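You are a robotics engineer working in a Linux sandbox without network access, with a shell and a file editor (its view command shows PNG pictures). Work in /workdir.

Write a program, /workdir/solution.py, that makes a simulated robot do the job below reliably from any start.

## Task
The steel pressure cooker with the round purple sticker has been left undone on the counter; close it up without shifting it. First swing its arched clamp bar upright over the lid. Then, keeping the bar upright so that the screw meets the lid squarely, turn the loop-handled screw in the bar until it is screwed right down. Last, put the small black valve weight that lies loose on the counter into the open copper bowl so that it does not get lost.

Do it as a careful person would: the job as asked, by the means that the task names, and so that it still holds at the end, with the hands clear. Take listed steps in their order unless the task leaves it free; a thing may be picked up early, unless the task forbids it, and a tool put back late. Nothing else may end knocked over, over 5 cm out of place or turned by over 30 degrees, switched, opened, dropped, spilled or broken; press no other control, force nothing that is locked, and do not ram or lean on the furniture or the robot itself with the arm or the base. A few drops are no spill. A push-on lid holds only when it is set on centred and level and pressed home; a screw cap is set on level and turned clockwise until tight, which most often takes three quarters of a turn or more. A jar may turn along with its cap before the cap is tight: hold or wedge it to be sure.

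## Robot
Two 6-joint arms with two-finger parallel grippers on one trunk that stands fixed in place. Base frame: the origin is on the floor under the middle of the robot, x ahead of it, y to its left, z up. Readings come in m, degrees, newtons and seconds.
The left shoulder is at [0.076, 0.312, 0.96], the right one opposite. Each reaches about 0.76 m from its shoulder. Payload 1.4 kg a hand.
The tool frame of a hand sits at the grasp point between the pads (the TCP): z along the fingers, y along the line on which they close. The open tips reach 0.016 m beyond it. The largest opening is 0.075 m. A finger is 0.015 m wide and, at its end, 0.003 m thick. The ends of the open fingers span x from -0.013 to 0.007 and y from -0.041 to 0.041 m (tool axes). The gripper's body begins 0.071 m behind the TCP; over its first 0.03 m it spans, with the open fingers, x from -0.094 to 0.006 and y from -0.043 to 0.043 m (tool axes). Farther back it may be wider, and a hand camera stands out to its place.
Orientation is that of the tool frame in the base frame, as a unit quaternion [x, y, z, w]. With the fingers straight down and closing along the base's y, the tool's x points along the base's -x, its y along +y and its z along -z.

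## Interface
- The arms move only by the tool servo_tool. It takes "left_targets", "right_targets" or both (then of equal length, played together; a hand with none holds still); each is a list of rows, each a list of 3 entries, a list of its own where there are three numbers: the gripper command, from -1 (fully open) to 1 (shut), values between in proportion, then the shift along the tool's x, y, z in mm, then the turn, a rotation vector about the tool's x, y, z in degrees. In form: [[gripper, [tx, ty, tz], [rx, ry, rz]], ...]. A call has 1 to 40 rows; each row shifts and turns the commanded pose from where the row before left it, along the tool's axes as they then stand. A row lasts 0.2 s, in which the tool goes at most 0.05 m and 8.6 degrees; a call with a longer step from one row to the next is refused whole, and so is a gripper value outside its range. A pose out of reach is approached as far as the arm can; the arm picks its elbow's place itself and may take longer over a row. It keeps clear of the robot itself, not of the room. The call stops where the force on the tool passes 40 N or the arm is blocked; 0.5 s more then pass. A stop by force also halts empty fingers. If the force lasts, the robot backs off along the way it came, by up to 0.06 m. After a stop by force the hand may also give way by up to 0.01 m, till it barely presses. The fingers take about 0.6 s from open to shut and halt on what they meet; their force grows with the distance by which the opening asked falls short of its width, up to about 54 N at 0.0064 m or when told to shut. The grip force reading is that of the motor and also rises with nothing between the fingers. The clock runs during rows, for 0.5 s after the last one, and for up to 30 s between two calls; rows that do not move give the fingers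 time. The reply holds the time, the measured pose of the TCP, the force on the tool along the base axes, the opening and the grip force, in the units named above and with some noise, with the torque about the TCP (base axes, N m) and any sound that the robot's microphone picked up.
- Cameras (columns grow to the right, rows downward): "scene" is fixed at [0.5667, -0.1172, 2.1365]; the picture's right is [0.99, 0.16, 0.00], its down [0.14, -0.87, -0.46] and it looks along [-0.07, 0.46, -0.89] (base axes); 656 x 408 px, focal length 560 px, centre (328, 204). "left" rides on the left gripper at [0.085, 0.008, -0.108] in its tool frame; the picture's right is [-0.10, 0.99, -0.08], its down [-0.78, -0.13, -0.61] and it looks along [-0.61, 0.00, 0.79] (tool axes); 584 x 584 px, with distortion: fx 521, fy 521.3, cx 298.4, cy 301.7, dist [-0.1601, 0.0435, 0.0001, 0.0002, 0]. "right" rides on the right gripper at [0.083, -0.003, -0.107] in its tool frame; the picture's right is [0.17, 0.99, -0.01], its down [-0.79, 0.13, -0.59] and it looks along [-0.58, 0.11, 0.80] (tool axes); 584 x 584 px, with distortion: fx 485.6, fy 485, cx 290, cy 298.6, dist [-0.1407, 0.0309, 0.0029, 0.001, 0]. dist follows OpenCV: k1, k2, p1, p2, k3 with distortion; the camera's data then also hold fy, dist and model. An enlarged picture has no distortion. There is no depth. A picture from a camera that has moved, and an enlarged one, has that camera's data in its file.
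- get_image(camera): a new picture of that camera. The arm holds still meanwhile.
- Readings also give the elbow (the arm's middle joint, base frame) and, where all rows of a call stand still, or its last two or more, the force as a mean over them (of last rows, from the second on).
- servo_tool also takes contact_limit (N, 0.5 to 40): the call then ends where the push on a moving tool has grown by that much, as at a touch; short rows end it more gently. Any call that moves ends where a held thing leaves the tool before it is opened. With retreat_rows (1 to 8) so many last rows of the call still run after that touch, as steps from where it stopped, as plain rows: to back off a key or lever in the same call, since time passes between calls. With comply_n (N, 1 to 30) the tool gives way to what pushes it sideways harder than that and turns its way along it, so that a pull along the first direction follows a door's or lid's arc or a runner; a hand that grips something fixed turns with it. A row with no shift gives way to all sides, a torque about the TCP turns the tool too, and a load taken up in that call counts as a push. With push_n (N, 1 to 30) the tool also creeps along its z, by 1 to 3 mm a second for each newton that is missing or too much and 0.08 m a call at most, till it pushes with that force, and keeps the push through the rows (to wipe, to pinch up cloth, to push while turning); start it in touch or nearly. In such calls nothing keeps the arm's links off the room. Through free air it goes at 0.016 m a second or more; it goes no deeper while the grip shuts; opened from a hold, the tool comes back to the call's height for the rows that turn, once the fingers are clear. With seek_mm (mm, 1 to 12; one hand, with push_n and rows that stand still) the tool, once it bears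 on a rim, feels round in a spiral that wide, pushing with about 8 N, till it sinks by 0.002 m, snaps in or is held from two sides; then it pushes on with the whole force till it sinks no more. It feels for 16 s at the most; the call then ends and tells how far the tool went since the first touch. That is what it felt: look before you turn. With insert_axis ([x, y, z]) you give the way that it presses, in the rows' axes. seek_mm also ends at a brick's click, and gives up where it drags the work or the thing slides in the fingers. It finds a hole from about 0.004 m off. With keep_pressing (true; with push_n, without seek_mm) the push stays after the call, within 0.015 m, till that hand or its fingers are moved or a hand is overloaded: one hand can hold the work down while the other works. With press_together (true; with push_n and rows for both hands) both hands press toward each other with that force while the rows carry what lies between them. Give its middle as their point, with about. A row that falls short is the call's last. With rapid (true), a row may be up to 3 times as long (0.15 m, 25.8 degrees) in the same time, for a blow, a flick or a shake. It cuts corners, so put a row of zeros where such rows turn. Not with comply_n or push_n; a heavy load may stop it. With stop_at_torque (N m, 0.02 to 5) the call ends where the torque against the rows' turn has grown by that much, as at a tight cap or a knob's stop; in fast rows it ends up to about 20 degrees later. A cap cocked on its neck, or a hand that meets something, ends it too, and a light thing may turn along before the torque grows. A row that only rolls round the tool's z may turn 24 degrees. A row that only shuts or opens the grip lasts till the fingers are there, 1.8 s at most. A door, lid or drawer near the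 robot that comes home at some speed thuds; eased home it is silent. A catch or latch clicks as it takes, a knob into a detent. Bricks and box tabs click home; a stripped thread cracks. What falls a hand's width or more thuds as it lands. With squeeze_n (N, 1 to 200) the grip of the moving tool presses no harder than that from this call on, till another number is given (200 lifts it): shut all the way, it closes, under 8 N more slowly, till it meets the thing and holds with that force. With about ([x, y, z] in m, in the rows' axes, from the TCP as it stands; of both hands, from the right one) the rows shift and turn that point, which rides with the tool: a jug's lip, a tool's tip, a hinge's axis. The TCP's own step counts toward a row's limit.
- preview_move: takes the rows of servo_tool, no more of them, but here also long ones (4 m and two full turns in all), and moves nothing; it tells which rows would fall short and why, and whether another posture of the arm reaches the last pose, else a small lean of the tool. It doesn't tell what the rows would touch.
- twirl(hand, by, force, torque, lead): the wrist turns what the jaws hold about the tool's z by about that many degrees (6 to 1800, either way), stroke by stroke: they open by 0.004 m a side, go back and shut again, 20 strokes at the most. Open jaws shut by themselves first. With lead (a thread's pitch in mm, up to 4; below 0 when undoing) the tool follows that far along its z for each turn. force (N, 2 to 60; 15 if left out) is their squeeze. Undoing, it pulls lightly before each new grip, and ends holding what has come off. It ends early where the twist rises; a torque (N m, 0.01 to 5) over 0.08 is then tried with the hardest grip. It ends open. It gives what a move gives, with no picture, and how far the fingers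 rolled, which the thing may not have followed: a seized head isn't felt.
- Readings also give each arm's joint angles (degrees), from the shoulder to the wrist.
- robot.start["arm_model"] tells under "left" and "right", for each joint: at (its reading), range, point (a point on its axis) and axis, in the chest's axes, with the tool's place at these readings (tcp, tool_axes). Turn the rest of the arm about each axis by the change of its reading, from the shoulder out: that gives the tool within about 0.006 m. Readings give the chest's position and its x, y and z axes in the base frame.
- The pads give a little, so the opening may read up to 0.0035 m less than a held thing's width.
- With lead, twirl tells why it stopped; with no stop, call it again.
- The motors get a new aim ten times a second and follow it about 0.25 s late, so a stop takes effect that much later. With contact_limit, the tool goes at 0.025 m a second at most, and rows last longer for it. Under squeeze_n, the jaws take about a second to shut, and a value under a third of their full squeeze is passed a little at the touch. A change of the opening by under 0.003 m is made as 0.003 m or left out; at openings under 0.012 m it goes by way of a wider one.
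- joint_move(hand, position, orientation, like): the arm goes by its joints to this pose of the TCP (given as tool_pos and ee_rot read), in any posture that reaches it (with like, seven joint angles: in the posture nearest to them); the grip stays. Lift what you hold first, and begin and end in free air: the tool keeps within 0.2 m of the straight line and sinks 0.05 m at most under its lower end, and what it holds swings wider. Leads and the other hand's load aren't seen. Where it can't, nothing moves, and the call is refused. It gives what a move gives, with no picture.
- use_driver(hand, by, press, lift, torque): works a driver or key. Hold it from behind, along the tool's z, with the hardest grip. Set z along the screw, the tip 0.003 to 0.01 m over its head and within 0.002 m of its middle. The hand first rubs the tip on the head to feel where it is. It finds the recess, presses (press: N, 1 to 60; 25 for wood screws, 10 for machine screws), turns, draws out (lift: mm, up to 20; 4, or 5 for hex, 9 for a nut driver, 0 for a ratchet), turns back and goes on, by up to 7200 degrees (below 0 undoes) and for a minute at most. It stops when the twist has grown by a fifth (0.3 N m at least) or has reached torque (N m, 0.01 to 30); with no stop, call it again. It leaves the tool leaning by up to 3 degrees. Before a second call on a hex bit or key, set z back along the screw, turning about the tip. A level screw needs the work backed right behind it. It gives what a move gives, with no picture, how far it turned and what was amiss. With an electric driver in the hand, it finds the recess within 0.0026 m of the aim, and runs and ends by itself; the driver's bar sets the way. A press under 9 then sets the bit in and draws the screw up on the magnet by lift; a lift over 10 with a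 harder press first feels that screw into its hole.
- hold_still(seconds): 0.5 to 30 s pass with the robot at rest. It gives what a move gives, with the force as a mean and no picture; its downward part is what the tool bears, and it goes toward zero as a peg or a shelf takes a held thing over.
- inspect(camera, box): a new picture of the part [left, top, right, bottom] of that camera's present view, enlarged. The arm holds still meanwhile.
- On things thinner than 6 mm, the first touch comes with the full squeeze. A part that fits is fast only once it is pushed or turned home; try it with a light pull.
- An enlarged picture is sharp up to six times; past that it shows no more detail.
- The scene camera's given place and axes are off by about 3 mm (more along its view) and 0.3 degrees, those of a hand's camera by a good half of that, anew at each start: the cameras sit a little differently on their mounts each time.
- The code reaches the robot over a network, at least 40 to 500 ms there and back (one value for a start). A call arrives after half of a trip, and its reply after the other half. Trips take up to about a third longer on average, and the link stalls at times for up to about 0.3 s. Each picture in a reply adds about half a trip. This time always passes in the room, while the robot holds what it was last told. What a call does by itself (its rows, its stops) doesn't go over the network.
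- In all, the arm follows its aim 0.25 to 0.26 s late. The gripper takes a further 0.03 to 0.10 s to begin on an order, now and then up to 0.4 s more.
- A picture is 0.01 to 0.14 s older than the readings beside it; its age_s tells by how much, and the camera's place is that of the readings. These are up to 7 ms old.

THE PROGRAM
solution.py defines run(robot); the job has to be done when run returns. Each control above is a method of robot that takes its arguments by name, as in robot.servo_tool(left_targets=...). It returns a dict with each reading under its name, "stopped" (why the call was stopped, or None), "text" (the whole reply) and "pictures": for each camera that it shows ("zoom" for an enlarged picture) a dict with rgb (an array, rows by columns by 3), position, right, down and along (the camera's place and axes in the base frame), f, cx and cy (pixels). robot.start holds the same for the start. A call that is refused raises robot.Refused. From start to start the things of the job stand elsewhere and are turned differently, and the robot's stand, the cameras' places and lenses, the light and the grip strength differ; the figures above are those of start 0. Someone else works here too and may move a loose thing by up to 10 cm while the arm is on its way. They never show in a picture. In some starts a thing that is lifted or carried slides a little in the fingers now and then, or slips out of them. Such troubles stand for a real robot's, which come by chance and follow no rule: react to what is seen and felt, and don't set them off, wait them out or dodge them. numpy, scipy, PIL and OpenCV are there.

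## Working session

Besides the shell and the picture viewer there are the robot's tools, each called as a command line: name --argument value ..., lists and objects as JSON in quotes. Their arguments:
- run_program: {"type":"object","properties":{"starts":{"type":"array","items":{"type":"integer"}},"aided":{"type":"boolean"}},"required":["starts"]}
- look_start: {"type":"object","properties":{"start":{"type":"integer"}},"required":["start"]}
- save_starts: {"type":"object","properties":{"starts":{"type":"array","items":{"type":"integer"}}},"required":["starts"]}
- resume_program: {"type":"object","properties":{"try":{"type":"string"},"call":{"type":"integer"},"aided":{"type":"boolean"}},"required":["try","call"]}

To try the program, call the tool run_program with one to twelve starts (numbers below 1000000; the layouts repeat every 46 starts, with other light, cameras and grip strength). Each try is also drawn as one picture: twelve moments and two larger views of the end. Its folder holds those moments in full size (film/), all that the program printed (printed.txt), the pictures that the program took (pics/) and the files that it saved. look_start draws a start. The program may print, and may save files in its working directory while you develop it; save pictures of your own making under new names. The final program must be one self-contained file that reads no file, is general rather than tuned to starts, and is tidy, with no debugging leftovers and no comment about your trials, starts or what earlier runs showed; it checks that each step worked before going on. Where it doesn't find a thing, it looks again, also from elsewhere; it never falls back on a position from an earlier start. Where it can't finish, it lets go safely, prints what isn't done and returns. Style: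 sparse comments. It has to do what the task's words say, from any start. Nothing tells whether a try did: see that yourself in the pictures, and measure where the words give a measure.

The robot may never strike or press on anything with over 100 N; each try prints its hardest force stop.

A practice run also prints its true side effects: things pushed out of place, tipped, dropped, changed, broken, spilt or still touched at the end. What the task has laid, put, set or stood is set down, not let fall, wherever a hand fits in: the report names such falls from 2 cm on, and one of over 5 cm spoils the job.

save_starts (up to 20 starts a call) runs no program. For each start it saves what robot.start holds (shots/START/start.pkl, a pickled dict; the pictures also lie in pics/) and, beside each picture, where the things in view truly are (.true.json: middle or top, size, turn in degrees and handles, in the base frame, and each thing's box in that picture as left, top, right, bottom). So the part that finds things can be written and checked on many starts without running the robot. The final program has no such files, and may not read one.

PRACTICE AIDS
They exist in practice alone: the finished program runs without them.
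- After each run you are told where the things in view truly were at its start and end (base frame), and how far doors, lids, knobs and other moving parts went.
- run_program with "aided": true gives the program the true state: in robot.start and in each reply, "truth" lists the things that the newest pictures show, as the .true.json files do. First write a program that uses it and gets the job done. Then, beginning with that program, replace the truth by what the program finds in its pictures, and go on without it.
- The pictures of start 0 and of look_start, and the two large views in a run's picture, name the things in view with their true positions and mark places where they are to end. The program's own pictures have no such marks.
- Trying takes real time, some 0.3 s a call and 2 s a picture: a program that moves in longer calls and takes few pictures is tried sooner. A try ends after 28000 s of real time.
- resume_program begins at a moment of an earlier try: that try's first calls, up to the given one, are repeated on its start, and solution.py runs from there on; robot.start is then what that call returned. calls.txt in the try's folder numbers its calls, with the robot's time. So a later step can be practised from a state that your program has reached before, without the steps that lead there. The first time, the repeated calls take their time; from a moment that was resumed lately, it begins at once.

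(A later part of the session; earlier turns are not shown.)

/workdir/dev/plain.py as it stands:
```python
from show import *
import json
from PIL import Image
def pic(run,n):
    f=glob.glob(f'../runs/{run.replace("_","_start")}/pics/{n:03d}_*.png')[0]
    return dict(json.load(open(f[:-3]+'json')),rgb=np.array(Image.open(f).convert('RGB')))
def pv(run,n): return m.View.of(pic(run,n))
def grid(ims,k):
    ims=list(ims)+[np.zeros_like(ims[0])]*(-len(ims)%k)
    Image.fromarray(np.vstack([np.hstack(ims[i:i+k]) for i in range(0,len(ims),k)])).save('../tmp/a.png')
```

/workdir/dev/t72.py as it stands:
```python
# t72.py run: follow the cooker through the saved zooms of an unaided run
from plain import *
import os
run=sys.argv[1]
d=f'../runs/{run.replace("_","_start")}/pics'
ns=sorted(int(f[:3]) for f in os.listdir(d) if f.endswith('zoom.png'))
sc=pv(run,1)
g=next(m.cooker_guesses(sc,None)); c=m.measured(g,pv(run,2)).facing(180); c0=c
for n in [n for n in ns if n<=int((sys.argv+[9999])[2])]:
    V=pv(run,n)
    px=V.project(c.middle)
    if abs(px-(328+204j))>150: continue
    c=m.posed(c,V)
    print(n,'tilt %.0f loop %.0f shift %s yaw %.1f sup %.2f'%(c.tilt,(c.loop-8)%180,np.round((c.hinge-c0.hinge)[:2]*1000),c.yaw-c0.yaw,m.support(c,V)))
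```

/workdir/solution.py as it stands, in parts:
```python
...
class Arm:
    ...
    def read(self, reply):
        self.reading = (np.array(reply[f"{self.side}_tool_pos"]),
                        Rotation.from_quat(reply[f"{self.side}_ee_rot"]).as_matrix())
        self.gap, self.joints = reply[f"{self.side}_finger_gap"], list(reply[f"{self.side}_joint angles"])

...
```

```bash
cd /workdir/dev; cmp ../solution.py ../tmp/solution_051.py; timeout 500 python3 t72.py 051_1095 150
```

```text
2 tilt 71 loop 123 shift [ 0. -0.] yaw -0.0 sup 0.67
11 tilt 71 loop 123 shift [-0.  0.] yaw -0.0 sup 0.66
17 tilt 71 loop 123 shift [-0. -0.] yaw -0.1 sup 0.65
35 tilt 71 loop 105 shift [-0. -0.] yaw 0.8 sup 0.56
38 tilt 60 loop 107 shift [-0. -0.] yaw 1.0 sup 0.66
40 tilt 40 loop 108 shift [-0. -0.] yaw 0.8 sup 0.58
43 tilt 23 loop 108 shift [-0. -0.] yaw 1.0 sup 0.55
45 tilt 8 loop 107 shift [-0. -0.] yaw 0.8 sup 0.50
48 tilt 2 loop 107 shift [-1. -0.] yaw 0.9 sup 0.46
50 tilt 0 loop 107 shift [-0. -0.] yaw 1.3 sup 0.47
58 tilt 73 loop 101 shift [ 2. -0.] yaw 0.7 sup 0.52
63 tilt 71 loop 107 shift [2. 0.] yaw 1.0 sup 0.57
69 tilt 73 loop 107 shift [2. 0.] yaw 1.8 sup 0.59
83 tilt 73 loop 103 shift [2. 0.] yaw 2.0 sup 0.59
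85 tilt 57 loop 103 shift [ 2. -0.] yaw 2.4 sup 0.57
88 tilt 40 loop 103 shift [2. 0.] yaw 1.2 sup 0.50
90 tilt 22 loop 105 shift [ 2. -0.] yaw 0.8 sup 0.48
93 tilt 7 loop 104 shift [2. 0.] yaw 0.7 sup 0.47
95 tilt 3 loop 104 shift [2. 0.] yaw 0.8 sup 0.46
97 tilt 1 loop 104 shift [2. 0.] yaw 0.9 sup 0.47
104 tilt 2 loop 105 shift [2. 0.] yaw 0.8 sup 0.52
110 tilt 2 loop 104 shift [2. 0.] yaw 0.9 sup 0.53
114 tilt 2 loop 105 shift [2. 0.] yaw 0.8 sup 0.51
127 tilt 0 loop 13 shift [1. 0.] yaw 0.8 sup 0.51
140 tilt 1 loop 88 shift [1. 1.] yaw 0.7 sup 0.47
```

View /workdir/runs/051_start1093/film.png

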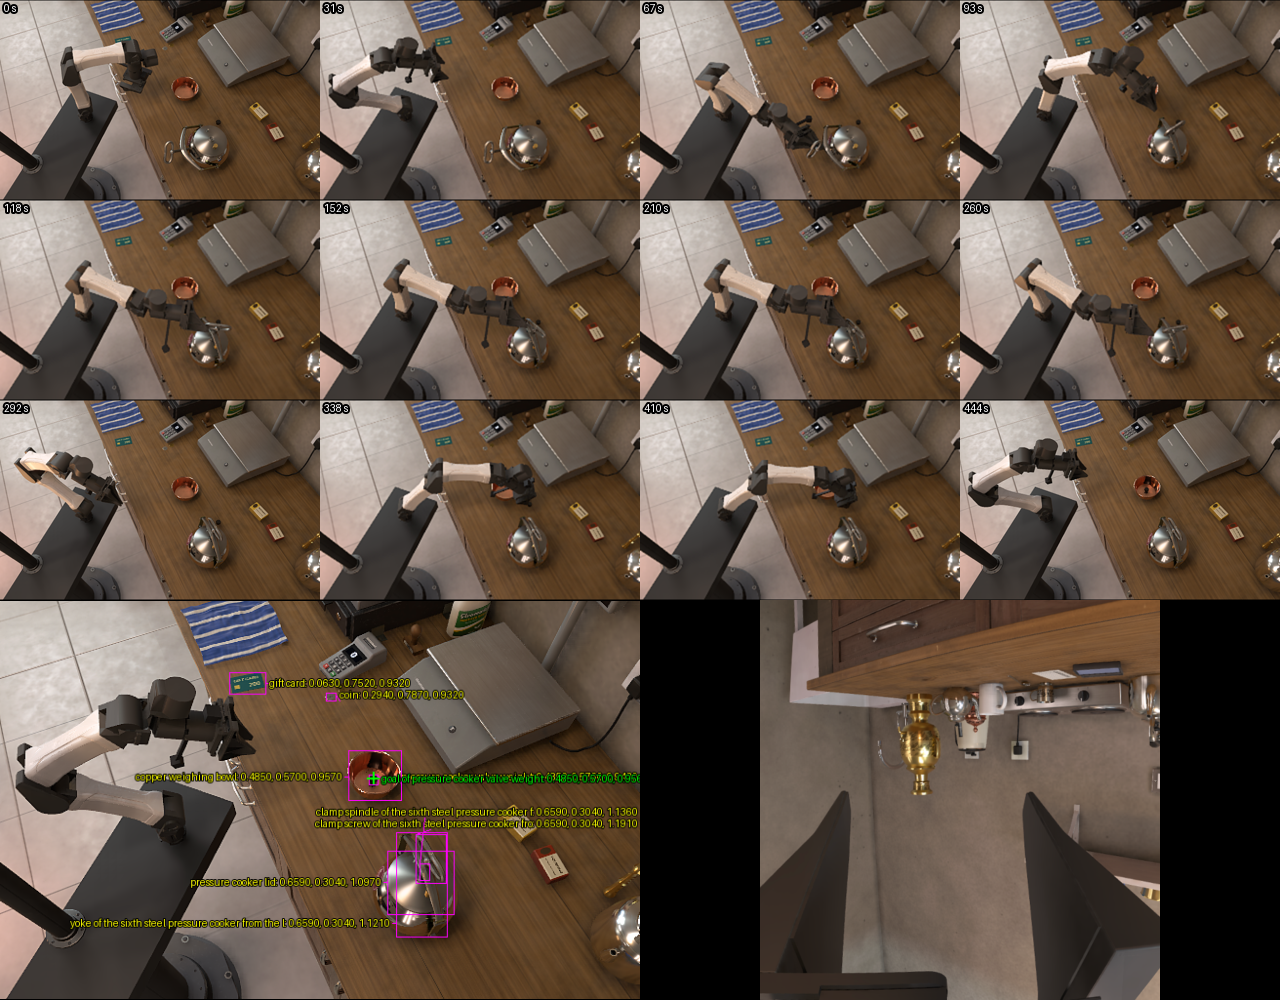

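```bash
cd /workdir; cmp solution.py tmp/solution_051.py && echo same; grep -nE "open\(|pickle|truth|OPT|\.json|imwrite|\.save|sleep|TODO|start [0-9]|trial" solution.py; grep -n "print(" solution.py | cut -c1-60; python3 - <<'E'
import ast,re
s=open('solution.py').read(); t=ast.parse(s)
names={n.name for n in ast.walk(t) if isinstance(n,(ast.FunctionDef,ast.ClassDef))}|{n.id for n in ast.walk(t) if isinstance(n,ast.Name)}|{(a.asname or a.name) for n in ast.walk(t) if isinstance(n,(ast.Import,ast.ImportFrom)) for a in n.names}
import builtins
print('used once:',[n for n in names if len(re.findall(r'\b%s\b'%n,s))<2 and not hasattr(builtins,n)])
E
```

```text
same
1549:                print("Trouble:", trouble)
1557:        print("Not done: the cooker is not closed, and 
1559:        print("Not done: the cooker is closed, but the 
1561:        print("Not done: the valve weight is in the bow
1563:        print("Not done as asked: the valve weight is i
1565:        print("Not done as asked: the cooker is closed,
1567:        print("Done: the cooker is closed and the valve
used once: []
```

run_program --starts '[1103,1104,1105,1106,1107,1108,1109,1110,1111,1112]'

```text
start 1103: the program ran to its end; ended at 407 s after 225 calls; force stops 0; side effects: pressure cooker valve weight was let fall 3 cm into its place; picture: runs/052_start1103/film.png
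truly, at the start (base frame, m): yoke of the sixth steel pressure cooker from the l middle [0.577, -0.034, 1.05], turned to 70.0 degrees (shut 0.0, open 70.0); clamp screw of the sixth steel pressure cooker fro middle [0.5, -0.02, 1.078], turned to 1023.1 degrees (shut 0.0, open 1080.0); pressure cooker valve weight middle [0.629, 0.192, 0.932], turned -124.0 degrees; copper weighing bowl middle [0.804, 0.123, 0.948], turned -99.0 degrees; clamp spindle of the sixth steel pressure cooker f middle [0.55, -0.029, 1.06], slid to 0.0146 (shut 0.0, open 0.017); right stock cupboard door middle [0.498, -0.294, 0.521], turned to 0.0 degrees (shut 0.0, open 108.0); left stock cupboard door middle [0.495, 0.168, 0.521], turned to 0.0 degrees (shut 0.0, open 108.0); steel pressure cooker middle [0.663, -0.05, 0.995], turned -101.0 degrees
truly, at the end (base frame, m): yoke of the sixth steel pressure cooker from the l middle [0.665, -0.049, 1.111], turned to 0.0 degrees (shut 0.0, open 70.0); clamp screw of the sixth steel pressure cooker fro middle [0.665, -0.049, 1.18], turned to 0.0 degrees (shut 0.0, open 1080.0); pressure cooker valve weight middle [0.784, 0.12, 0.934], turned -87.0 degrees; copper weighing bowl middle [0.804, 0.125, 0.948], turned -102.0 degrees; clamp spindle of the sixth steel pressure cooker f middle [0.665, -0.049, 1.126], slid to -0.0 (shut 0.0, open 0.017)
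truly, parts that move: yoke of the sixth steel pressure cooker from the l turns from 0 (shut) to 70 (open) degrees: 70 at the start, -0 to 70 on the way, 0 at the end; clamp screw of the sixth steel pressure cooker fro turns from 0 (shut) to 1080 (open) degrees: 1023.1 at the start, 0 to 1023.1 on the way, 0 at the end; clamp spindle of the sixth steel pressure cooker f slides from 0 (shut) to 17 (open) mm: 14.6 at the start, 0 to 14.6 on the way, -0 at the end; right stock cupboard door turns from 0 (shut) to 108 (open) degrees: 0 at the start, 0 to 0 on the way, 0 at the end; left stock cupboard door turns from 0 (shut) to 108 (open) degrees: 0 at the start, 0 to 0 on the way, 0 at the end; counter kettle bail turns from 0 (shut) to 70 (open) degrees: 0 at the start, 0 to 0 on the way, 0 at the end; shop scale tare button slides from 0 (shut) to 2 (open) mm: -0 at the start, -0 to -0 on the way, -0 at the end; card reader enter key slides from 0 (shut) to 2 (open) mm: -0 at the start, -0 to -0 on the way, -0 at the end
Done: the cooker is closed and the valve weight is in the bowl.

start 1104: the program ran to its end; ended at 378 s after 244 calls; force stops 0; side effects: none; picture: runs/052_start1104/film.png
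truly, at the start (base frame, m): yoke of the sixth steel pressure cooker from the l middle [0.619, 0.235, 1.083], turned to 70.0 degrees (shut 0.0, open 70.0); clamp screw of the sixth steel pressure cooker fro middle [0.546, 0.201, 1.112], turned to 1023.1 degrees (shut 0.0, open 1080.0); pressure cooker valve weight middle [0.519, 0.372, 0.962], turned 104.0 degrees; copper weighing bowl middle [0.612, 0.61, 0.978], turned -168.0 degrees; clamp spindle of the sixth steel pressure cooker f middle [0.593, 0.223, 1.093], slid to 0.015 (shut 0.0, open 0.017)
truly, at the end (base frame, m): yoke of the sixth steel pressure cooker from the l middle [0.701, 0.271, 1.145], turned to 0.0 degrees (shut 0.0, open 70.0); clamp screw of the sixth steel pressure cooker fro middle [0.701, 0.271, 1.216], turned to 0.0 degrees (shut 0.0, open 1080.0); pressure cooker valve weight middle [0.632, 0.619, 0.964], turned 135.0 degrees; copper weighing bowl middle [0.612, 0.61, 0.978], turned -168.0 degrees
truly, parts that move: yoke of the sixth steel pressure cooker from the l turns from 0 (shut) to 70 (open) degrees: 70 at the start, -0 to 70 on the way, 0 at the end; clamp screw of the sixth steel pressure cooker fro turns from 0 (shut) to 1080 (open) degrees: 1023.1 at the start, -0 to 1023.1 on the way, 0 at the end; clamp spindle of the sixth steel pressure cooker f slides from 0 (shut) to 17 (open) mm: 15 at the start, -0 to 15 on the way, -0 at the end; counter kettle bail turns from 0 (shut) to 70 (open) degrees: 0 at the start, 0 to 0 on the way, 0 at the end; shop scale tare button slides from 0 (shut) to 2 (open) mm: -0 at the start, -0 to -0 on the way, -0 at the end; left stock cupboard door turns from 0 (shut) to 108 (open) degrees: 0 at the start, 0 to 0 on the way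, 0 at the end
Trouble: the screw has slipped from the fingers
Done: the cooker is closed and the valve weight is in the bowl.

start 1105: the program ran to its end; ended at 348 s after 215 calls; force stops 0; side effects: none; picture: runs/052_start1105/film.png
truly, at the start (base frame, m): yoke of the sixth steel pressure cooker from the l middle [0.536, 0.337, 1.003], turned to 70.0 degrees (shut 0.0, open 70.0); clamp screw of the sixth steel pressure cooker fro middle [0.521, 0.264, 1.03], turned to 1023.1 degrees (shut 0.0, open 1080.0); pressure cooker valve weight middle [0.389, 0.52, 0.892], turned -156.0 degrees; copper weighing bowl middle [0.459, 0.779, 0.907], turned -63.0 degrees; clamp spindle of the sixth steel pressure cooker f middle [0.53, 0.311, 1.013], slid to 0.0138 (shut 0.0, open 0.016); steel pressure cooker middle [0.552, 0.418, 0.951], turned -12.0 degrees; pressure cooker lid middle [0.552, 0.418, 1.039], turned -12.0 degrees; left stock cupboard door middle [0.315, 0.496, 0.504], turned to 0.0 degrees (shut 0.0, open 108.0)
truly, at the end (base frame, m): yoke of the sixth steel pressure cooker from the l middle [0.551, 0.416, 1.061], turned to 0.0 degrees (shut 0.0, open 70.0); clamp screw of the sixth steel pressure cooker fro middle [0.551, 0.416, 1.126], turned to -0.0 degrees (shut 0.0, open 1080.0); pressure cooker valve weight middle [0.463, 0.79, 0.894], turned -148.0 degrees; copper weighing bowl middle [0.458, 0.779, 0.907], turned -62.0 degrees; pressure cooker lid middle [0.551, 0.416, 1.039], turned -10.0 degrees; steel pressure cooker middle [0.551, 0.416, 0.951], turned -10.0 degrees
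truly, parts that move: yoke of the sixth steel pressure cooker from the l turns from 0 (shut) to 70 (open) degrees: 70 at the start, -0 to 70 on the way, 0 at the end; clamp screw of the sixth steel pressure cooker fro turns from 0 (shut) to 1080 (open) degrees: 1023.1 at the start, -0 to 1023.1 on the way, -0 at the end; clamp spindle of the sixth steel pressure cooker f slides from 0 (shut) to 16 (open) mm: 13.8 at the start, -0 to 13.8 on the way, -0 at the end; left stock cupboard door turns from 0 (shut) to 108 (open) degrees: 0 at the start, 0 to 0 on the way, 0 at the end; counter kettle bail turns from 0 (shut) to 70 (open) degrees: 0 at the start, 0 to 0 on the way, 0 at the end; shop scale tare button slides from 0 (shut) to 2 (open) mm: -0 at the start, -0 to -0 on the way, -0 at the end; card reader five key slides from 0 (shut) to 2 (open) mm: -0 at the start, -0 to -0 on the way, -0 at the end; card reader cancel key slides from 0 (shut) to 2 (open) mm: -0 at the start, -0 to -0 on the way, -0 at the end
Done: the cooker is closed and the valve weight is in the bowl.

start 1106: the program ran to its end; ended at 434 s after 256 calls; force stops 0; side effects: none; picture: runs/052_start1106/film.png
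truly, at the start (base frame, m): yoke of the sixth steel pressure cooker from the l middle [0.618, -0.019, 0.979], turned to 70.0 degrees (shut 0.0, open 70.0); clamp screw of the sixth steel pressure cooker fro middle [0.556, -0.058, 1.006], turned to 1023.1 degrees (shut 0.0, open 1080.0); pressure cooker valve weight middle [0.741, 0.152, 0.87], turned -169.0 degrees; copper weighing bowl middle [0.802, 0.301, 0.885], turned 130.0 degrees; clamp spindle of the sixth steel pressure cooker f middle [0.596, -0.033, 0.989], slid to 0.0137 (shut 0.0, open 0.016); steel pressure cooker middle [0.688, 0.024, 0.928], turned -58.0 degrees; pressure cooker lid middle [0.688, 0.024, 1.014], turned -58.0 degrees; left stock cupboard door middle [0.533, 0.212, 0.486], turned to 0.0 degrees (shut 0.0, open 108.0); right stock cupboard door middle [0.576, -0.217, 0.486], turned to 0.0 degrees (shut 0.0, open 108.0)
truly, at the end (base frame, m): yoke of the sixth steel pressure cooker from the l middle [0.684, 0.023, 1.036], turned to 0.0 degrees (shut 0.0, open 70.0); clamp screw of the sixth steel pressure cooker fro middle [0.684, 0.023, 1.101], turned to -0.0 degrees (shut 0.0, open 1080.0); pressure cooker valve weight middle [0.793, 0.334, 0.871], turned -72.0 degrees; copper weighing bowl middle [0.8, 0.303, 0.885], turned 128.0 degrees
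truly, parts that move: yoke of the sixth steel pressure cooker from the l turns from 0 (shut) to 70 (open) degrees: 70 at the start, -0 to 70 on the way, 0 at the end; clamp screw of the sixth steel pressure cooker fro turns from 0 (shut) to 1080 (open) degrees: 1023.1 at the start, -0 to 1023.1 on the way, -0 at the end; clamp spindle of the sixth steel pressure cooker f slides from 0 (shut) to 16 (open) mm: 13.7 at the start, -0 to 13.7 on the way, -0 at the end; left stock cupboard door turns from 0 (shut) to 108 (open) degrees: 0 at the start, 0 to 0 on the way, 0 at the end; right stock cupboard door turns from 0 (shut) to 108 (open) degrees: 0 at the start, 0 to 0 on the way, 0 at the end; counter kettle bail turns from 0 (shut) to 70 (open) degrees: 0 at the start, 0 to 0 on the way, 0 at the end; shop scale tare button slides from 0 (shut) to 2 (open) mm: -0 at the start, -0 to -0 on the way, -0 at the end
Done: the cooker is closed and the valve weight is in the bowl.

start 1107: the program ran to its end; ended at 337 s after 218 calls; force stops 0; side effects: none; picture: runs/052_start1107/film.png
truly, at the start (base frame, m): yoke of the sixth steel pressure cooker from the l middle [0.592, -0.192, 0.948], turned to 70.0 degrees (shut 0.0, open 70.0); clamp screw of the sixth steel pressure cooker fro middle [0.543, -0.242, 0.973], turned to 1023.1 degrees (shut 0.0, open 1080.0); pressure cooker valve weight middle [0.665, 0.125, 0.843], turned -146.0 degrees; copper weighing bowl middle [0.779, 0.165, 0.857], turned -172.0 degrees; clamp spindle of the sixth steel pressure cooker f middle [0.575, -0.21, 0.957], slid to 0.0131 (shut 0.0, open 0.015); steel pressure cooker middle [0.648, -0.137, 0.899], turned -45.0 degrees; pressure cooker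 lid middle [0.648, -0.137, 0.981], turned -45.0 degrees; gift card middle [0.615, 0.536, 0.834], turned -16.0 degrees; coin middle [0.768, 0.396, 0.835], turned -96.0 degrees; ink pad middle [0.785, -0.463, 0.841], turned -96.0 degrees; right stock cupboard door middle [0.481, -0.344, 0.475], turned to 0.0 degrees (shut 0.0, open 108.0); coin middle [0.805, 0.397, 0.835], turned -96.0 degrees; card reader enter key middle [0.799, 0.438, 0.856], slid to -0.0 (shut 0.0, open 0.002); card reader cancel key middle [0.798, 0.468, 0.856], slid to -0.0 (shut 0.0, open 0.002)
truly, at the end (base frame, m): yoke of the sixth steel pressure cooker from the l middle [0.647, -0.138, 1.002], turned to 0.0 degrees (shut 0.0, open 70.0); clamp screw of the sixth steel pressure cooker fro middle [0.647, -0.138, 1.064], turned to -0.0 degrees (shut 0.0, open 1080.0); pressure cooker valve weight middle [0.774, 0.177, 0.844], turned -104.0 degrees; copper weighing bowl middle [0.774, 0.17, 0.857], turned -169.0 degrees; clamp spindle of the sixth steel pressure cooker f middle [0.647, -0.138, 1.016], slid to -0.0 (shut 0.0, open 0.015); pressure cooker lid middle [0.647, -0.138, 0.981], turned -44.0 degrees
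truly, parts that move: yoke of the sixth steel pressure cooker from the l turns from 0 (shut) to 70 (open) degrees: 70 at the start, 0 to 70 on the way, 0 at the end; clamp screw of the sixth steel pressure cooker fro turns from 0 (shut) to 1080 (open) degrees: 1023.1 at the start, -0 to 1023.1 on the way, -0 at the end; clamp spindle of the sixth steel pressure cooker f slides from 0 (shut) to 15 (open) mm: 13.1 at the start, 0 to 13.1 on the way, -0 at the end; right stock cupboard door turns from 0 (shut) to 108 (open) degrees: 0 at the start, 0 to 0 on the way, 0 at the end; card reader enter key slides from 0 (shut) to 2 (open) mm: -0 at the start, -0 to -0 on the way, -0 at the end; card reader cancel key slides from 0 (shut) to 2 (open) mm: -0 at the start, -0 to -0 on the way, -0 at the end; shop scale tare button slides from 0 (shut) to 2 (open) mm: -0 at the start, -0 to -0 on the way, -0 at the end; card reader five key slides from 0 (shut) to 2 (open) mm: -0 at the start, -0 to -0 on the way, -0 at the end
Done: the cooker is closed and the valve weight is in the bowl.

start 1108: the program ran to its end; ended at 392 s after 230 calls; force stops 0; side effects: none; picture: runs/052_start1108/film.png
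truly, at the start (base frame, m): yoke of the sixth steel pressure cooker from the l middle [0.559, -0.075, 1.056], turned to 70.0 degrees (shut 0.0, open 70.0); clamp screw of the sixth steel pressure cooker fro middle [0.503, -0.019, 1.084], turned to 1023.1 degrees (shut 0.0, open 1080.0); pressure cooker valve weight middle [0.553, 0.037, 0.938], turned 75.0 degrees; copper weighing bowl middle [0.749, 0.194, 0.954], turned -3.0 degrees; steel pressure cooker middle [0.621, -0.136, 1.001], turned -135.0 degrees; clamp spindle of the sixth steel pressure cooker f middle [0.539, -0.055, 1.066], slid to 0.0146 (shut 0.0, open 0.017); pressure cooker lid middle [0.621, -0.136, 1.093], turned -135.0 degrees; right stock cupboard door middle [0.472, -0.4, 0.527], turned to 0.0 degrees (shut 0.0, open 108.0); coin middle [0.696, 0.458, 0.93], turned -89.0 degrees
truly, at the end (base frame, m): yoke of the sixth steel pressure cooker from the l middle [0.621, -0.136, 1.117], turned to 0.0 degrees (shut 0.0, open 70.0); clamp screw of the sixth steel pressure cooker fro middle [0.621, -0.136, 1.186], turned to -0.0 degrees (shut 0.0, open 1080.0); pressure cooker valve weight middle [0.744, 0.199, 0.94], turned 99.0 degrees; copper weighing bowl middle [0.747, 0.195, 0.954], turned -6.0 degrees; clamp spindle of the sixth steel pressure cooker f middle [0.621, -0.136, 1.132], slid to -0.0 (shut 0.0, open 0.017); pressure cooker lid middle [0.622, -0.136, 1.093], turned -135.0 degrees; steel pressure cooker middle [0.621, -0.136, 1.001], turned -135.0 degrees
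truly, parts that move: yoke of the sixth steel pressure cooker from the l turns from 0 (shut) to 70 (open) degrees: 70 at the start, -0 to 70 on the way, 0 at the end; clamp screw of the sixth steel pressure cooker fro turns from 0 (shut) to 1080 (open) degrees: 1023.1 at the start, -0 to 1036.1 on the way, -0 at the end; clamp spindle of the sixth steel pressure cooker f slides from 0 (shut) to 17 (open) mm: 14.6 at the start, 0 to 14.8 on the way, -0 at the end; right stock cupboard door turns from 0 (shut) to 108 (open) degrees: 0 at the start, 0 to 0 on the way, 0 at the end; shop scale tare button slides from 0 (shut) to 2 (open) mm: -0 at the start, -0 to -0 on the way, -0 at the end; left stock cupboard door turns from 0 (shut) to 108 (open) degrees: 0 at the start, 0 to 0 on the way, 0 at the end; card reader enter key slides from 0 (shut) to 2 (open) mm: -0 at the start, -0 to -0 on the way, -0 at the end; card reader five key slides from 0 (shut) to 2 (open) mm: -0 at the start, -0 to -0 on the way, -0 at the end
Done: the cooker is closed and the valve weight is in the bowl.

start 1109: the program ran to its end; ended at 374 s after 239 calls; force stops 0; side effects: none; picture: runs/052_start1109/film.png
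truly, at the start (base frame, m): yoke of the sixth steel pressure cooker from the l middle [0.517, -0.103, 0.936], turned to 70.0 degrees (shut 0.0, open 70.0); clamp screw of the sixth steel pressure cooker fro middle [0.449, -0.085, 0.961], turned to 1023.1 degrees (shut 0.0, open 1080.0); pressure cooker valve weight middle [0.675, -0.04, 0.831], turned 11.0 degrees; copper weighing bowl middle [0.621, 0.11, 0.845], turned -34.0 degrees; clamp spindle of the sixth steel pressure cooker f middle [0.493, -0.097, 0.945], slid to 0.0131 (shut 0.0, open 0.015); gift card middle [0.473, 0.542, 0.823], turned -8.0 degrees; steel pressure cooker middle [0.593, -0.123, 0.887], turned -105.0 degrees; pressure cooker lid middle [0.593, -0.123, 0.969], turned -105.0 degrees; coin middle [0.68, 0.429, 0.823], turned -88.0 degrees; card reader enter key middle [0.669, 0.469, 0.845], slid to -0.0 (shut 0.0, open 0.002); card reader cancel key middle [0.664, 0.499, 0.845], slid to -0.0 (shut 0.0, open 0.002); card reader five key middle [0.696, 0.489, 0.85], slid to -0.0 (shut 0.0, open 0.002); top left unit drawer middle [0.608, 0.556, 0.711], slid to 0.0 (shut 0.0, open 0.437); ink pad middle [0.776, -0.424, 0.829], turned -88.0 degrees; card reader middle [0.733, 0.496, 0.847], turned -80.0 degrees; right stock cupboard door middle [0.459, -0.347, 0.463], turned to 0.0 degrees (shut 0.0, open 108.0)
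truly, at the end (base frame, m): yoke of the sixth steel pressure cooker from the l middle [0.594, -0.122, 0.99], turned to 0.0 degrees (shut 0.0, open 70.0); clamp screw of the sixth steel pressure cooker fro middle [0.594, -0.122, 1.052], turned to -0.0 degrees (shut 0.0, open 1080.0); pressure cooker valve weight middle [0.619, 0.121, 0.833], turned 37.0 degrees; copper weighing bowl middle [0.614, 0.116, 0.845], turned -29.0 degrees; clamp spindle of the sixth steel pressure cooker f middle [0.594, -0.122, 1.004], slid to -0.0 (shut 0.0, open 0.015); pressure cooker lid middle [0.594, -0.122, 0.969], turned -106.0 degrees
truly, parts that move: yoke of the sixth steel pressure cooker from the l turns from 0 (shut) to 70 (open) degrees: 70 at the start, -0 to 70 on the way, 0 at the end; clamp screw of the sixth steel pressure cooker fro turns from 0 (shut) to 1080 (open) degrees: 1023.1 at the start, -0 to 1023.1 on the way, -0 at the end; clamp spindle of the sixth steel pressure cooker f slides from 0 (shut) to 15 (open) mm: 13.1 at the start, -0 to 13.1 on the way, -0 at the end; card reader enter key slides from 0 (shut) to 2 (open) mm: -0 at the start, -0 to -0 on the way, -0 at the end; card reader cancel key slides from 0 (shut) to 2 (open) mm: -0 at the start, -0 to -0 on the way, -0 at the end; card reader five key slides from 0 (shut) to 2 (open) mm: -0 at the start, -0 to -0 on the way, -0 at the end; top left unit drawer slides from 0 (shut) to 437 (open) mm: 0 at the start, 0 to 0 on the way, 0 at the end; right stock cupboard door turns from 0 (shut) to 108 (open) degrees: 0 at the start, 0 to 0 on the way, 0 at the end
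Done: the cooker is closed and the valve weight is in the bowl.

start 1110: the program ran to its end; ended at 494 s after 314 calls; force stops 0; side effects: none; picture: runs/052_start1110/film.png
truly, at the start (base frame, m): yoke of the sixth steel pressure cooker from the l middle [0.488, -0.095, 0.981], turned to 70.0 degrees (shut 0.0, open 70.0); clamp screw of the sixth steel pressure cooker fro middle [0.442, -0.152, 1.008], turned to 1023.1 degrees (shut 0.0, open 1080.0); pressure cooker valve weight middle [0.408, 0.079, 0.871], turned 79.0 degrees; copper weighing bowl middle [0.705, 0.115, 0.886], turned -93.0 degrees; clamp spindle of the sixth steel pressure cooker f middle [0.471, -0.115, 0.99], slid to 0.0137 (shut 0.0, open 0.016); coin middle [0.561, 0.53, 0.863], turned -86.0 degrees; steel pressure cooker middle [0.538, -0.031, 0.93], turned -38.0 degrees; coin middle [0.599, 0.537, 0.863], turned -86.0 degrees; ink pad middle [0.732, -0.35, 0.87], turned -86.0 degrees; pressure cooker lid middle [0.538, -0.031, 1.016], turned -38.0 degrees; card reader enter key middle [0.586, 0.578, 0.886], slid to -0.0 (shut 0.0, open 0.002); guarantee card middle [0.712, -0.481, 0.863], turned 4.0 degrees; card reader five key middle [0.613, 0.6, 0.892], slid to -0.0 (shut 0.0, open 0.002); shop scale tare button middle [0.768, 0.299, 0.924], slid to -0.0 (shut 0.0, open 0.002); right stock cupboard door middle [0.398, -0.282, 0.488], turned to 0.0 degrees (shut 0.0, open 108.0); card reader middle [0.652, 0.608, 0.888], turned -78.0 degrees
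truly, at the end (base frame, m): yoke of the sixth steel pressure cooker from the l middle [0.539, -0.031, 1.038], turned to 0.0 degrees (shut 0.0, open 70.0); clamp screw of the sixth steel pressure cooker fro middle [0.539, -0.031, 1.102], turned to -0.0 degrees (shut 0.0, open 1080.0); pressure cooker valve weight middle [0.722, 0.109, 0.873], turned -33.0 degrees; copper weighing bowl middle [0.704, 0.116, 0.886], turned -93.0 degrees; clamp spindle of the sixth steel pressure cooker f middle [0.539, -0.031, 1.052], slid to -0.0 (shut 0.0, open 0.016); pressure cooker lid middle [0.539, -0.031, 1.016], turned -38.0 degrees; steel pressure cooker middle [0.539, -0.031, 0.93], turned -38.0 degrees
truly, parts that move: yoke of the sixth steel pressure cooker from the l turns from 0 (shut) to 70 (open) degrees: 70 at the start, -0 to 70 on the way, 0 at the end; clamp screw of the sixth steel pressure cooker fro turns from 0 (shut) to 1080 (open) degrees: 1023.1 at the start, -0 to 1045.6 on the way, -0 at the end; clamp spindle of the sixth steel pressure cooker f slides from 0 (shut) to 16 (open) mm: 13.7 at the start, 0 to 14 on the way, -0 at the end; card reader enter key slides from 0 (shut) to 2 (open) mm: -0 at the start, -0 to -0 on the way, -0 at the end; card reader five key slides from 0 (shut) to 2 (open) mm: -0 at the start, -0 to -0 on the way, -0 at the end; shop scale tare button slides from 0 (shut) to 2 (open) mm: -0 at the start, -0 to -0 on the way, -0 at the end; right stock cupboard door turns from 0 (shut) to 108 (open) degrees: 0 at the start, 0 to 0 on the way, 0 at the end; counter kettle bail turns from 0 (shut) to 70 (open) degrees: 0 at the start, 0 to 0 on the way, 0 at the end
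Trouble: stopped in row 5 (left hand): the held thing left the tool; the commanded pose is now the measured one
Trouble: stopped in row 10 (left hand): the held thing left the tool; the commanded pose is now the measured one
Trouble: stopped in row 5 (left hand): the held thing left the tool; the commanded pose is now the measured one
Trouble: stopped in row 5 (left hand): the held thing left the tool; the commanded pose is now the measured one
Done: the cooker is closed and the valve weight is in the bowl.

start 1111: the program ran to its end; ended at 357 s after 236 calls; force stops 0; side effects: none; picture: runs/052_start1111/film.png
truly, at the start (base frame, m): yoke of the sixth steel pressure cooker from the l middle [0.612, -0.011, 0.98], turned to 70.0 degrees (shut 0.0, open 70.0); clamp screw of the sixth steel pressure cooker fro middle [0.538, -0.011, 1.007], turned to 1023.1 degrees (shut 0.0, open 1080.0); pressure cooker valve weight middle [0.589, 0.103, 0.871], turned 103.0 degrees; copper weighing bowl middle [0.814, 0.272, 0.885], turned 112.0 degrees; clamp spindle of the sixth steel pressure cooker f middle [0.586, -0.011, 0.989], slid to 0.0136 (shut 0.0, open 0.016); gift card middle [0.561, 0.664, 0.862], turned -7.0 degrees; steel pressure cooker middle [0.693, -0.012, 0.929], turned -90.0 degrees; coin middle [0.741, 0.545, 0.863], turned -87.0 degrees; pressure cooker lid middle [0.693, -0.012, 1.015], turned -90.0 degrees; right stock cupboard door middle [0.564, -0.262, 0.488], turned to 0.0 degrees (shut 0.0, open 108.0); left stock cupboard door middle [0.54, 0.168, 0.488], turned to 0.0 degrees (shut 0.0, open 108.0)
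truly, at the end (base frame, m): yoke of the sixth steel pressure cooker from the l middle [0.697, -0.011, 1.037], turned to 0.0 degrees (shut 0.0, open 70.0); clamp screw of the sixth steel pressure cooker fro middle [0.697, -0.011, 1.101], turned to 0.0 degrees (shut 0.0, open 1080.0); pressure cooker valve weight middle [0.829, 0.269, 0.873], turned 71.0 degrees; copper weighing bowl middle [0.811, 0.269, 0.885], turned 115.0 degrees
truly, parts that move: yoke of the sixth steel pressure cooker from the l turns from 0 (shut) to 70 (open) degrees: 70 at the start, -0 to 70 on the way, 0 at the end; clamp screw of the sixth steel pressure cooker fro turns from 0 (shut) to 1080 (open) degrees: 1023.1 at the start, -0 to 1023.5 on the way, 0 at the end; clamp spindle of the sixth steel pressure cooker f slides from 0 (shut) to 16 (open) mm: 13.6 at the start, -0 to 13.6 on the way, -0 at the end; right stock cupboard door turns from 0 (shut) to 108 (open) degrees: 0 at the start, 0 to 0 on the way, 0 at the end; left stock cupboard door turns from 0 (shut) to 108 (open) degrees: 0 at the start, 0 to 0 on the way, 0 at the end; shop scale tare button slides from 0 (shut) to 2 (open) mm: -0 at the start, -0 to -0 on the way, -0 at the end; counter kettle bail turns from 0 (shut) to 70 (open) degrees: 0 at the start, 0 to 0 on the way, 0 at the end; card reader enter key slides from 0 (shut) to 2 (open) mm: -0 at the start, -0 to -0 on the way, -0 at the end
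Done: the cooker is closed and the valve weight is in the bowl.

start 1112: the program ran to its end; ended at 406 s after 237 calls; force stops 0; side effects: none; picture: runs/052_start1112/film.png
truly, at the start (base frame, m): yoke of the sixth steel pressure cooker from the l middle [0.459, -0.072, 0.95], turned to 70.0 degrees (shut 0.0, open 70.0); clamp screw of the sixth steel pressure cooker fro middle [0.39, -0.084, 0.975], turned to 1023.1 degrees (shut 0.0, open 1080.0); pressure cooker valve weight middle [0.442, 0.116, 0.845], turned -146.0 degrees; copper weighing bowl middle [0.722, 0.067, 0.859], turned 161.0 degrees; clamp spindle of the sixth steel pressure cooker f middle [0.434, -0.076, 0.959], slid to 0.0131 (shut 0.0, open 0.015); coin middle [0.588, 0.49, 0.837], turned 94.0 degrees; steel pressure cooker middle [0.536, -0.058, 0.901], turned -80.0 degrees; pressure cooker lid middle [0.536, -0.058, 0.983], turned -80.0 degrees; coin middle [0.624, 0.497, 0.837], turned -86.0 degrees; card reader enter key middle [0.612, 0.536, 0.859], slid to -0.0 (shut 0.0, open 0.002); ink pad middle [0.742, -0.354, 0.844], turned -86.0 degrees; guarantee card middle [0.722, -0.479, 0.837], turned 4.0 degrees; shop scale tare button middle [0.783, 0.267, 0.895], slid to -0.0 (shut 0.0, open 0.002); card reader middle [0.676, 0.565, 0.861], turned -78.0 degrees; right stock cupboard door middle [0.423, -0.285, 0.478], turned to 0.0 degrees (shut 0.0, open 108.0); left stock cupboard door middle [0.397, 0.127, 0.478], turned to 0.0 degrees (shut 0.0, open 108.0)
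truly, at the end (base frame, m): yoke of the sixth steel pressure cooker from the l middle [0.536, -0.058, 1.004], turned to 0.0 degrees (shut 0.0, open 70.0); clamp screw of the sixth steel pressure cooker fro middle [0.536, -0.058, 1.066], turned to -0.0 degrees (shut 0.0, open 1080.0); pressure cooker valve weight middle [0.731, 0.077, 0.846], turned -96.0 degrees; copper weighing bowl middle [0.721, 0.068, 0.859], turned 158.0 degrees; clamp spindle of the sixth steel pressure cooker f middle [0.536, -0.058, 1.018], slid to -0.0 (shut 0.0, open 0.015); pressure cooker lid middle [0.536, -0.058, 0.983], turned -80.0 degrees; steel pressure cooker middle [0.536, -0.058, 0.901], turned -80.0 degrees
truly, parts that move: yoke of the sixth steel pressure cooker from the l turns from 0 (shut) to 70 (open) degrees: 70 at the start, 0 to 70 on the way, 0 at the end; clamp screw of the sixth steel pressure cooker fro turns from 0 (shut) to 1080 (open) degrees: 1023.1 at the start, -0 to 1023.1 on the way, -0 at the end; clamp spindle of the sixth steel pressure cooker f slides from 0 (shut) to 15 (open) mm: 13.1 at the start, -0 to 13.1 on the way, -0 at the end; card reader enter key slides from 0 (shut) to 2 (open) mm: -0 at the start, -0 to -0 on the way, -0 at the end; shop scale tare button slides from 0 (shut) to 2 (open) mm: -0 at the start, -0 to -0 on the way, -0 at the end; right stock cupboard door turns from 0 (shut) to 108 (open) degrees: 0 at the start, 0 to 0 on the way, 0 at the end; left stock cupboard door turns from 0 (shut) to 108 (open) degrees: 0 at the start, 0 to 0 on the way, 0 at the end; counter kettle bail turns from 0 (shut) to 70 (open) degrees: 0 at the start, 0 to 0 on the way, 0 at the end
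Done: the cooker is closed and the valve weight is in the bowl.
```

```bash
cd /workdir && cmp solution.py tmp/solution_051.py && echo identical; python3 -m py_compile solution.py && echo compiles; wc -l solution.py; grep -nE "open\(|imread|imwrite|pickle|np\.load|np\.save|truth" solution.py | head
```

```text
identical
compiles
1568 solution.py
```

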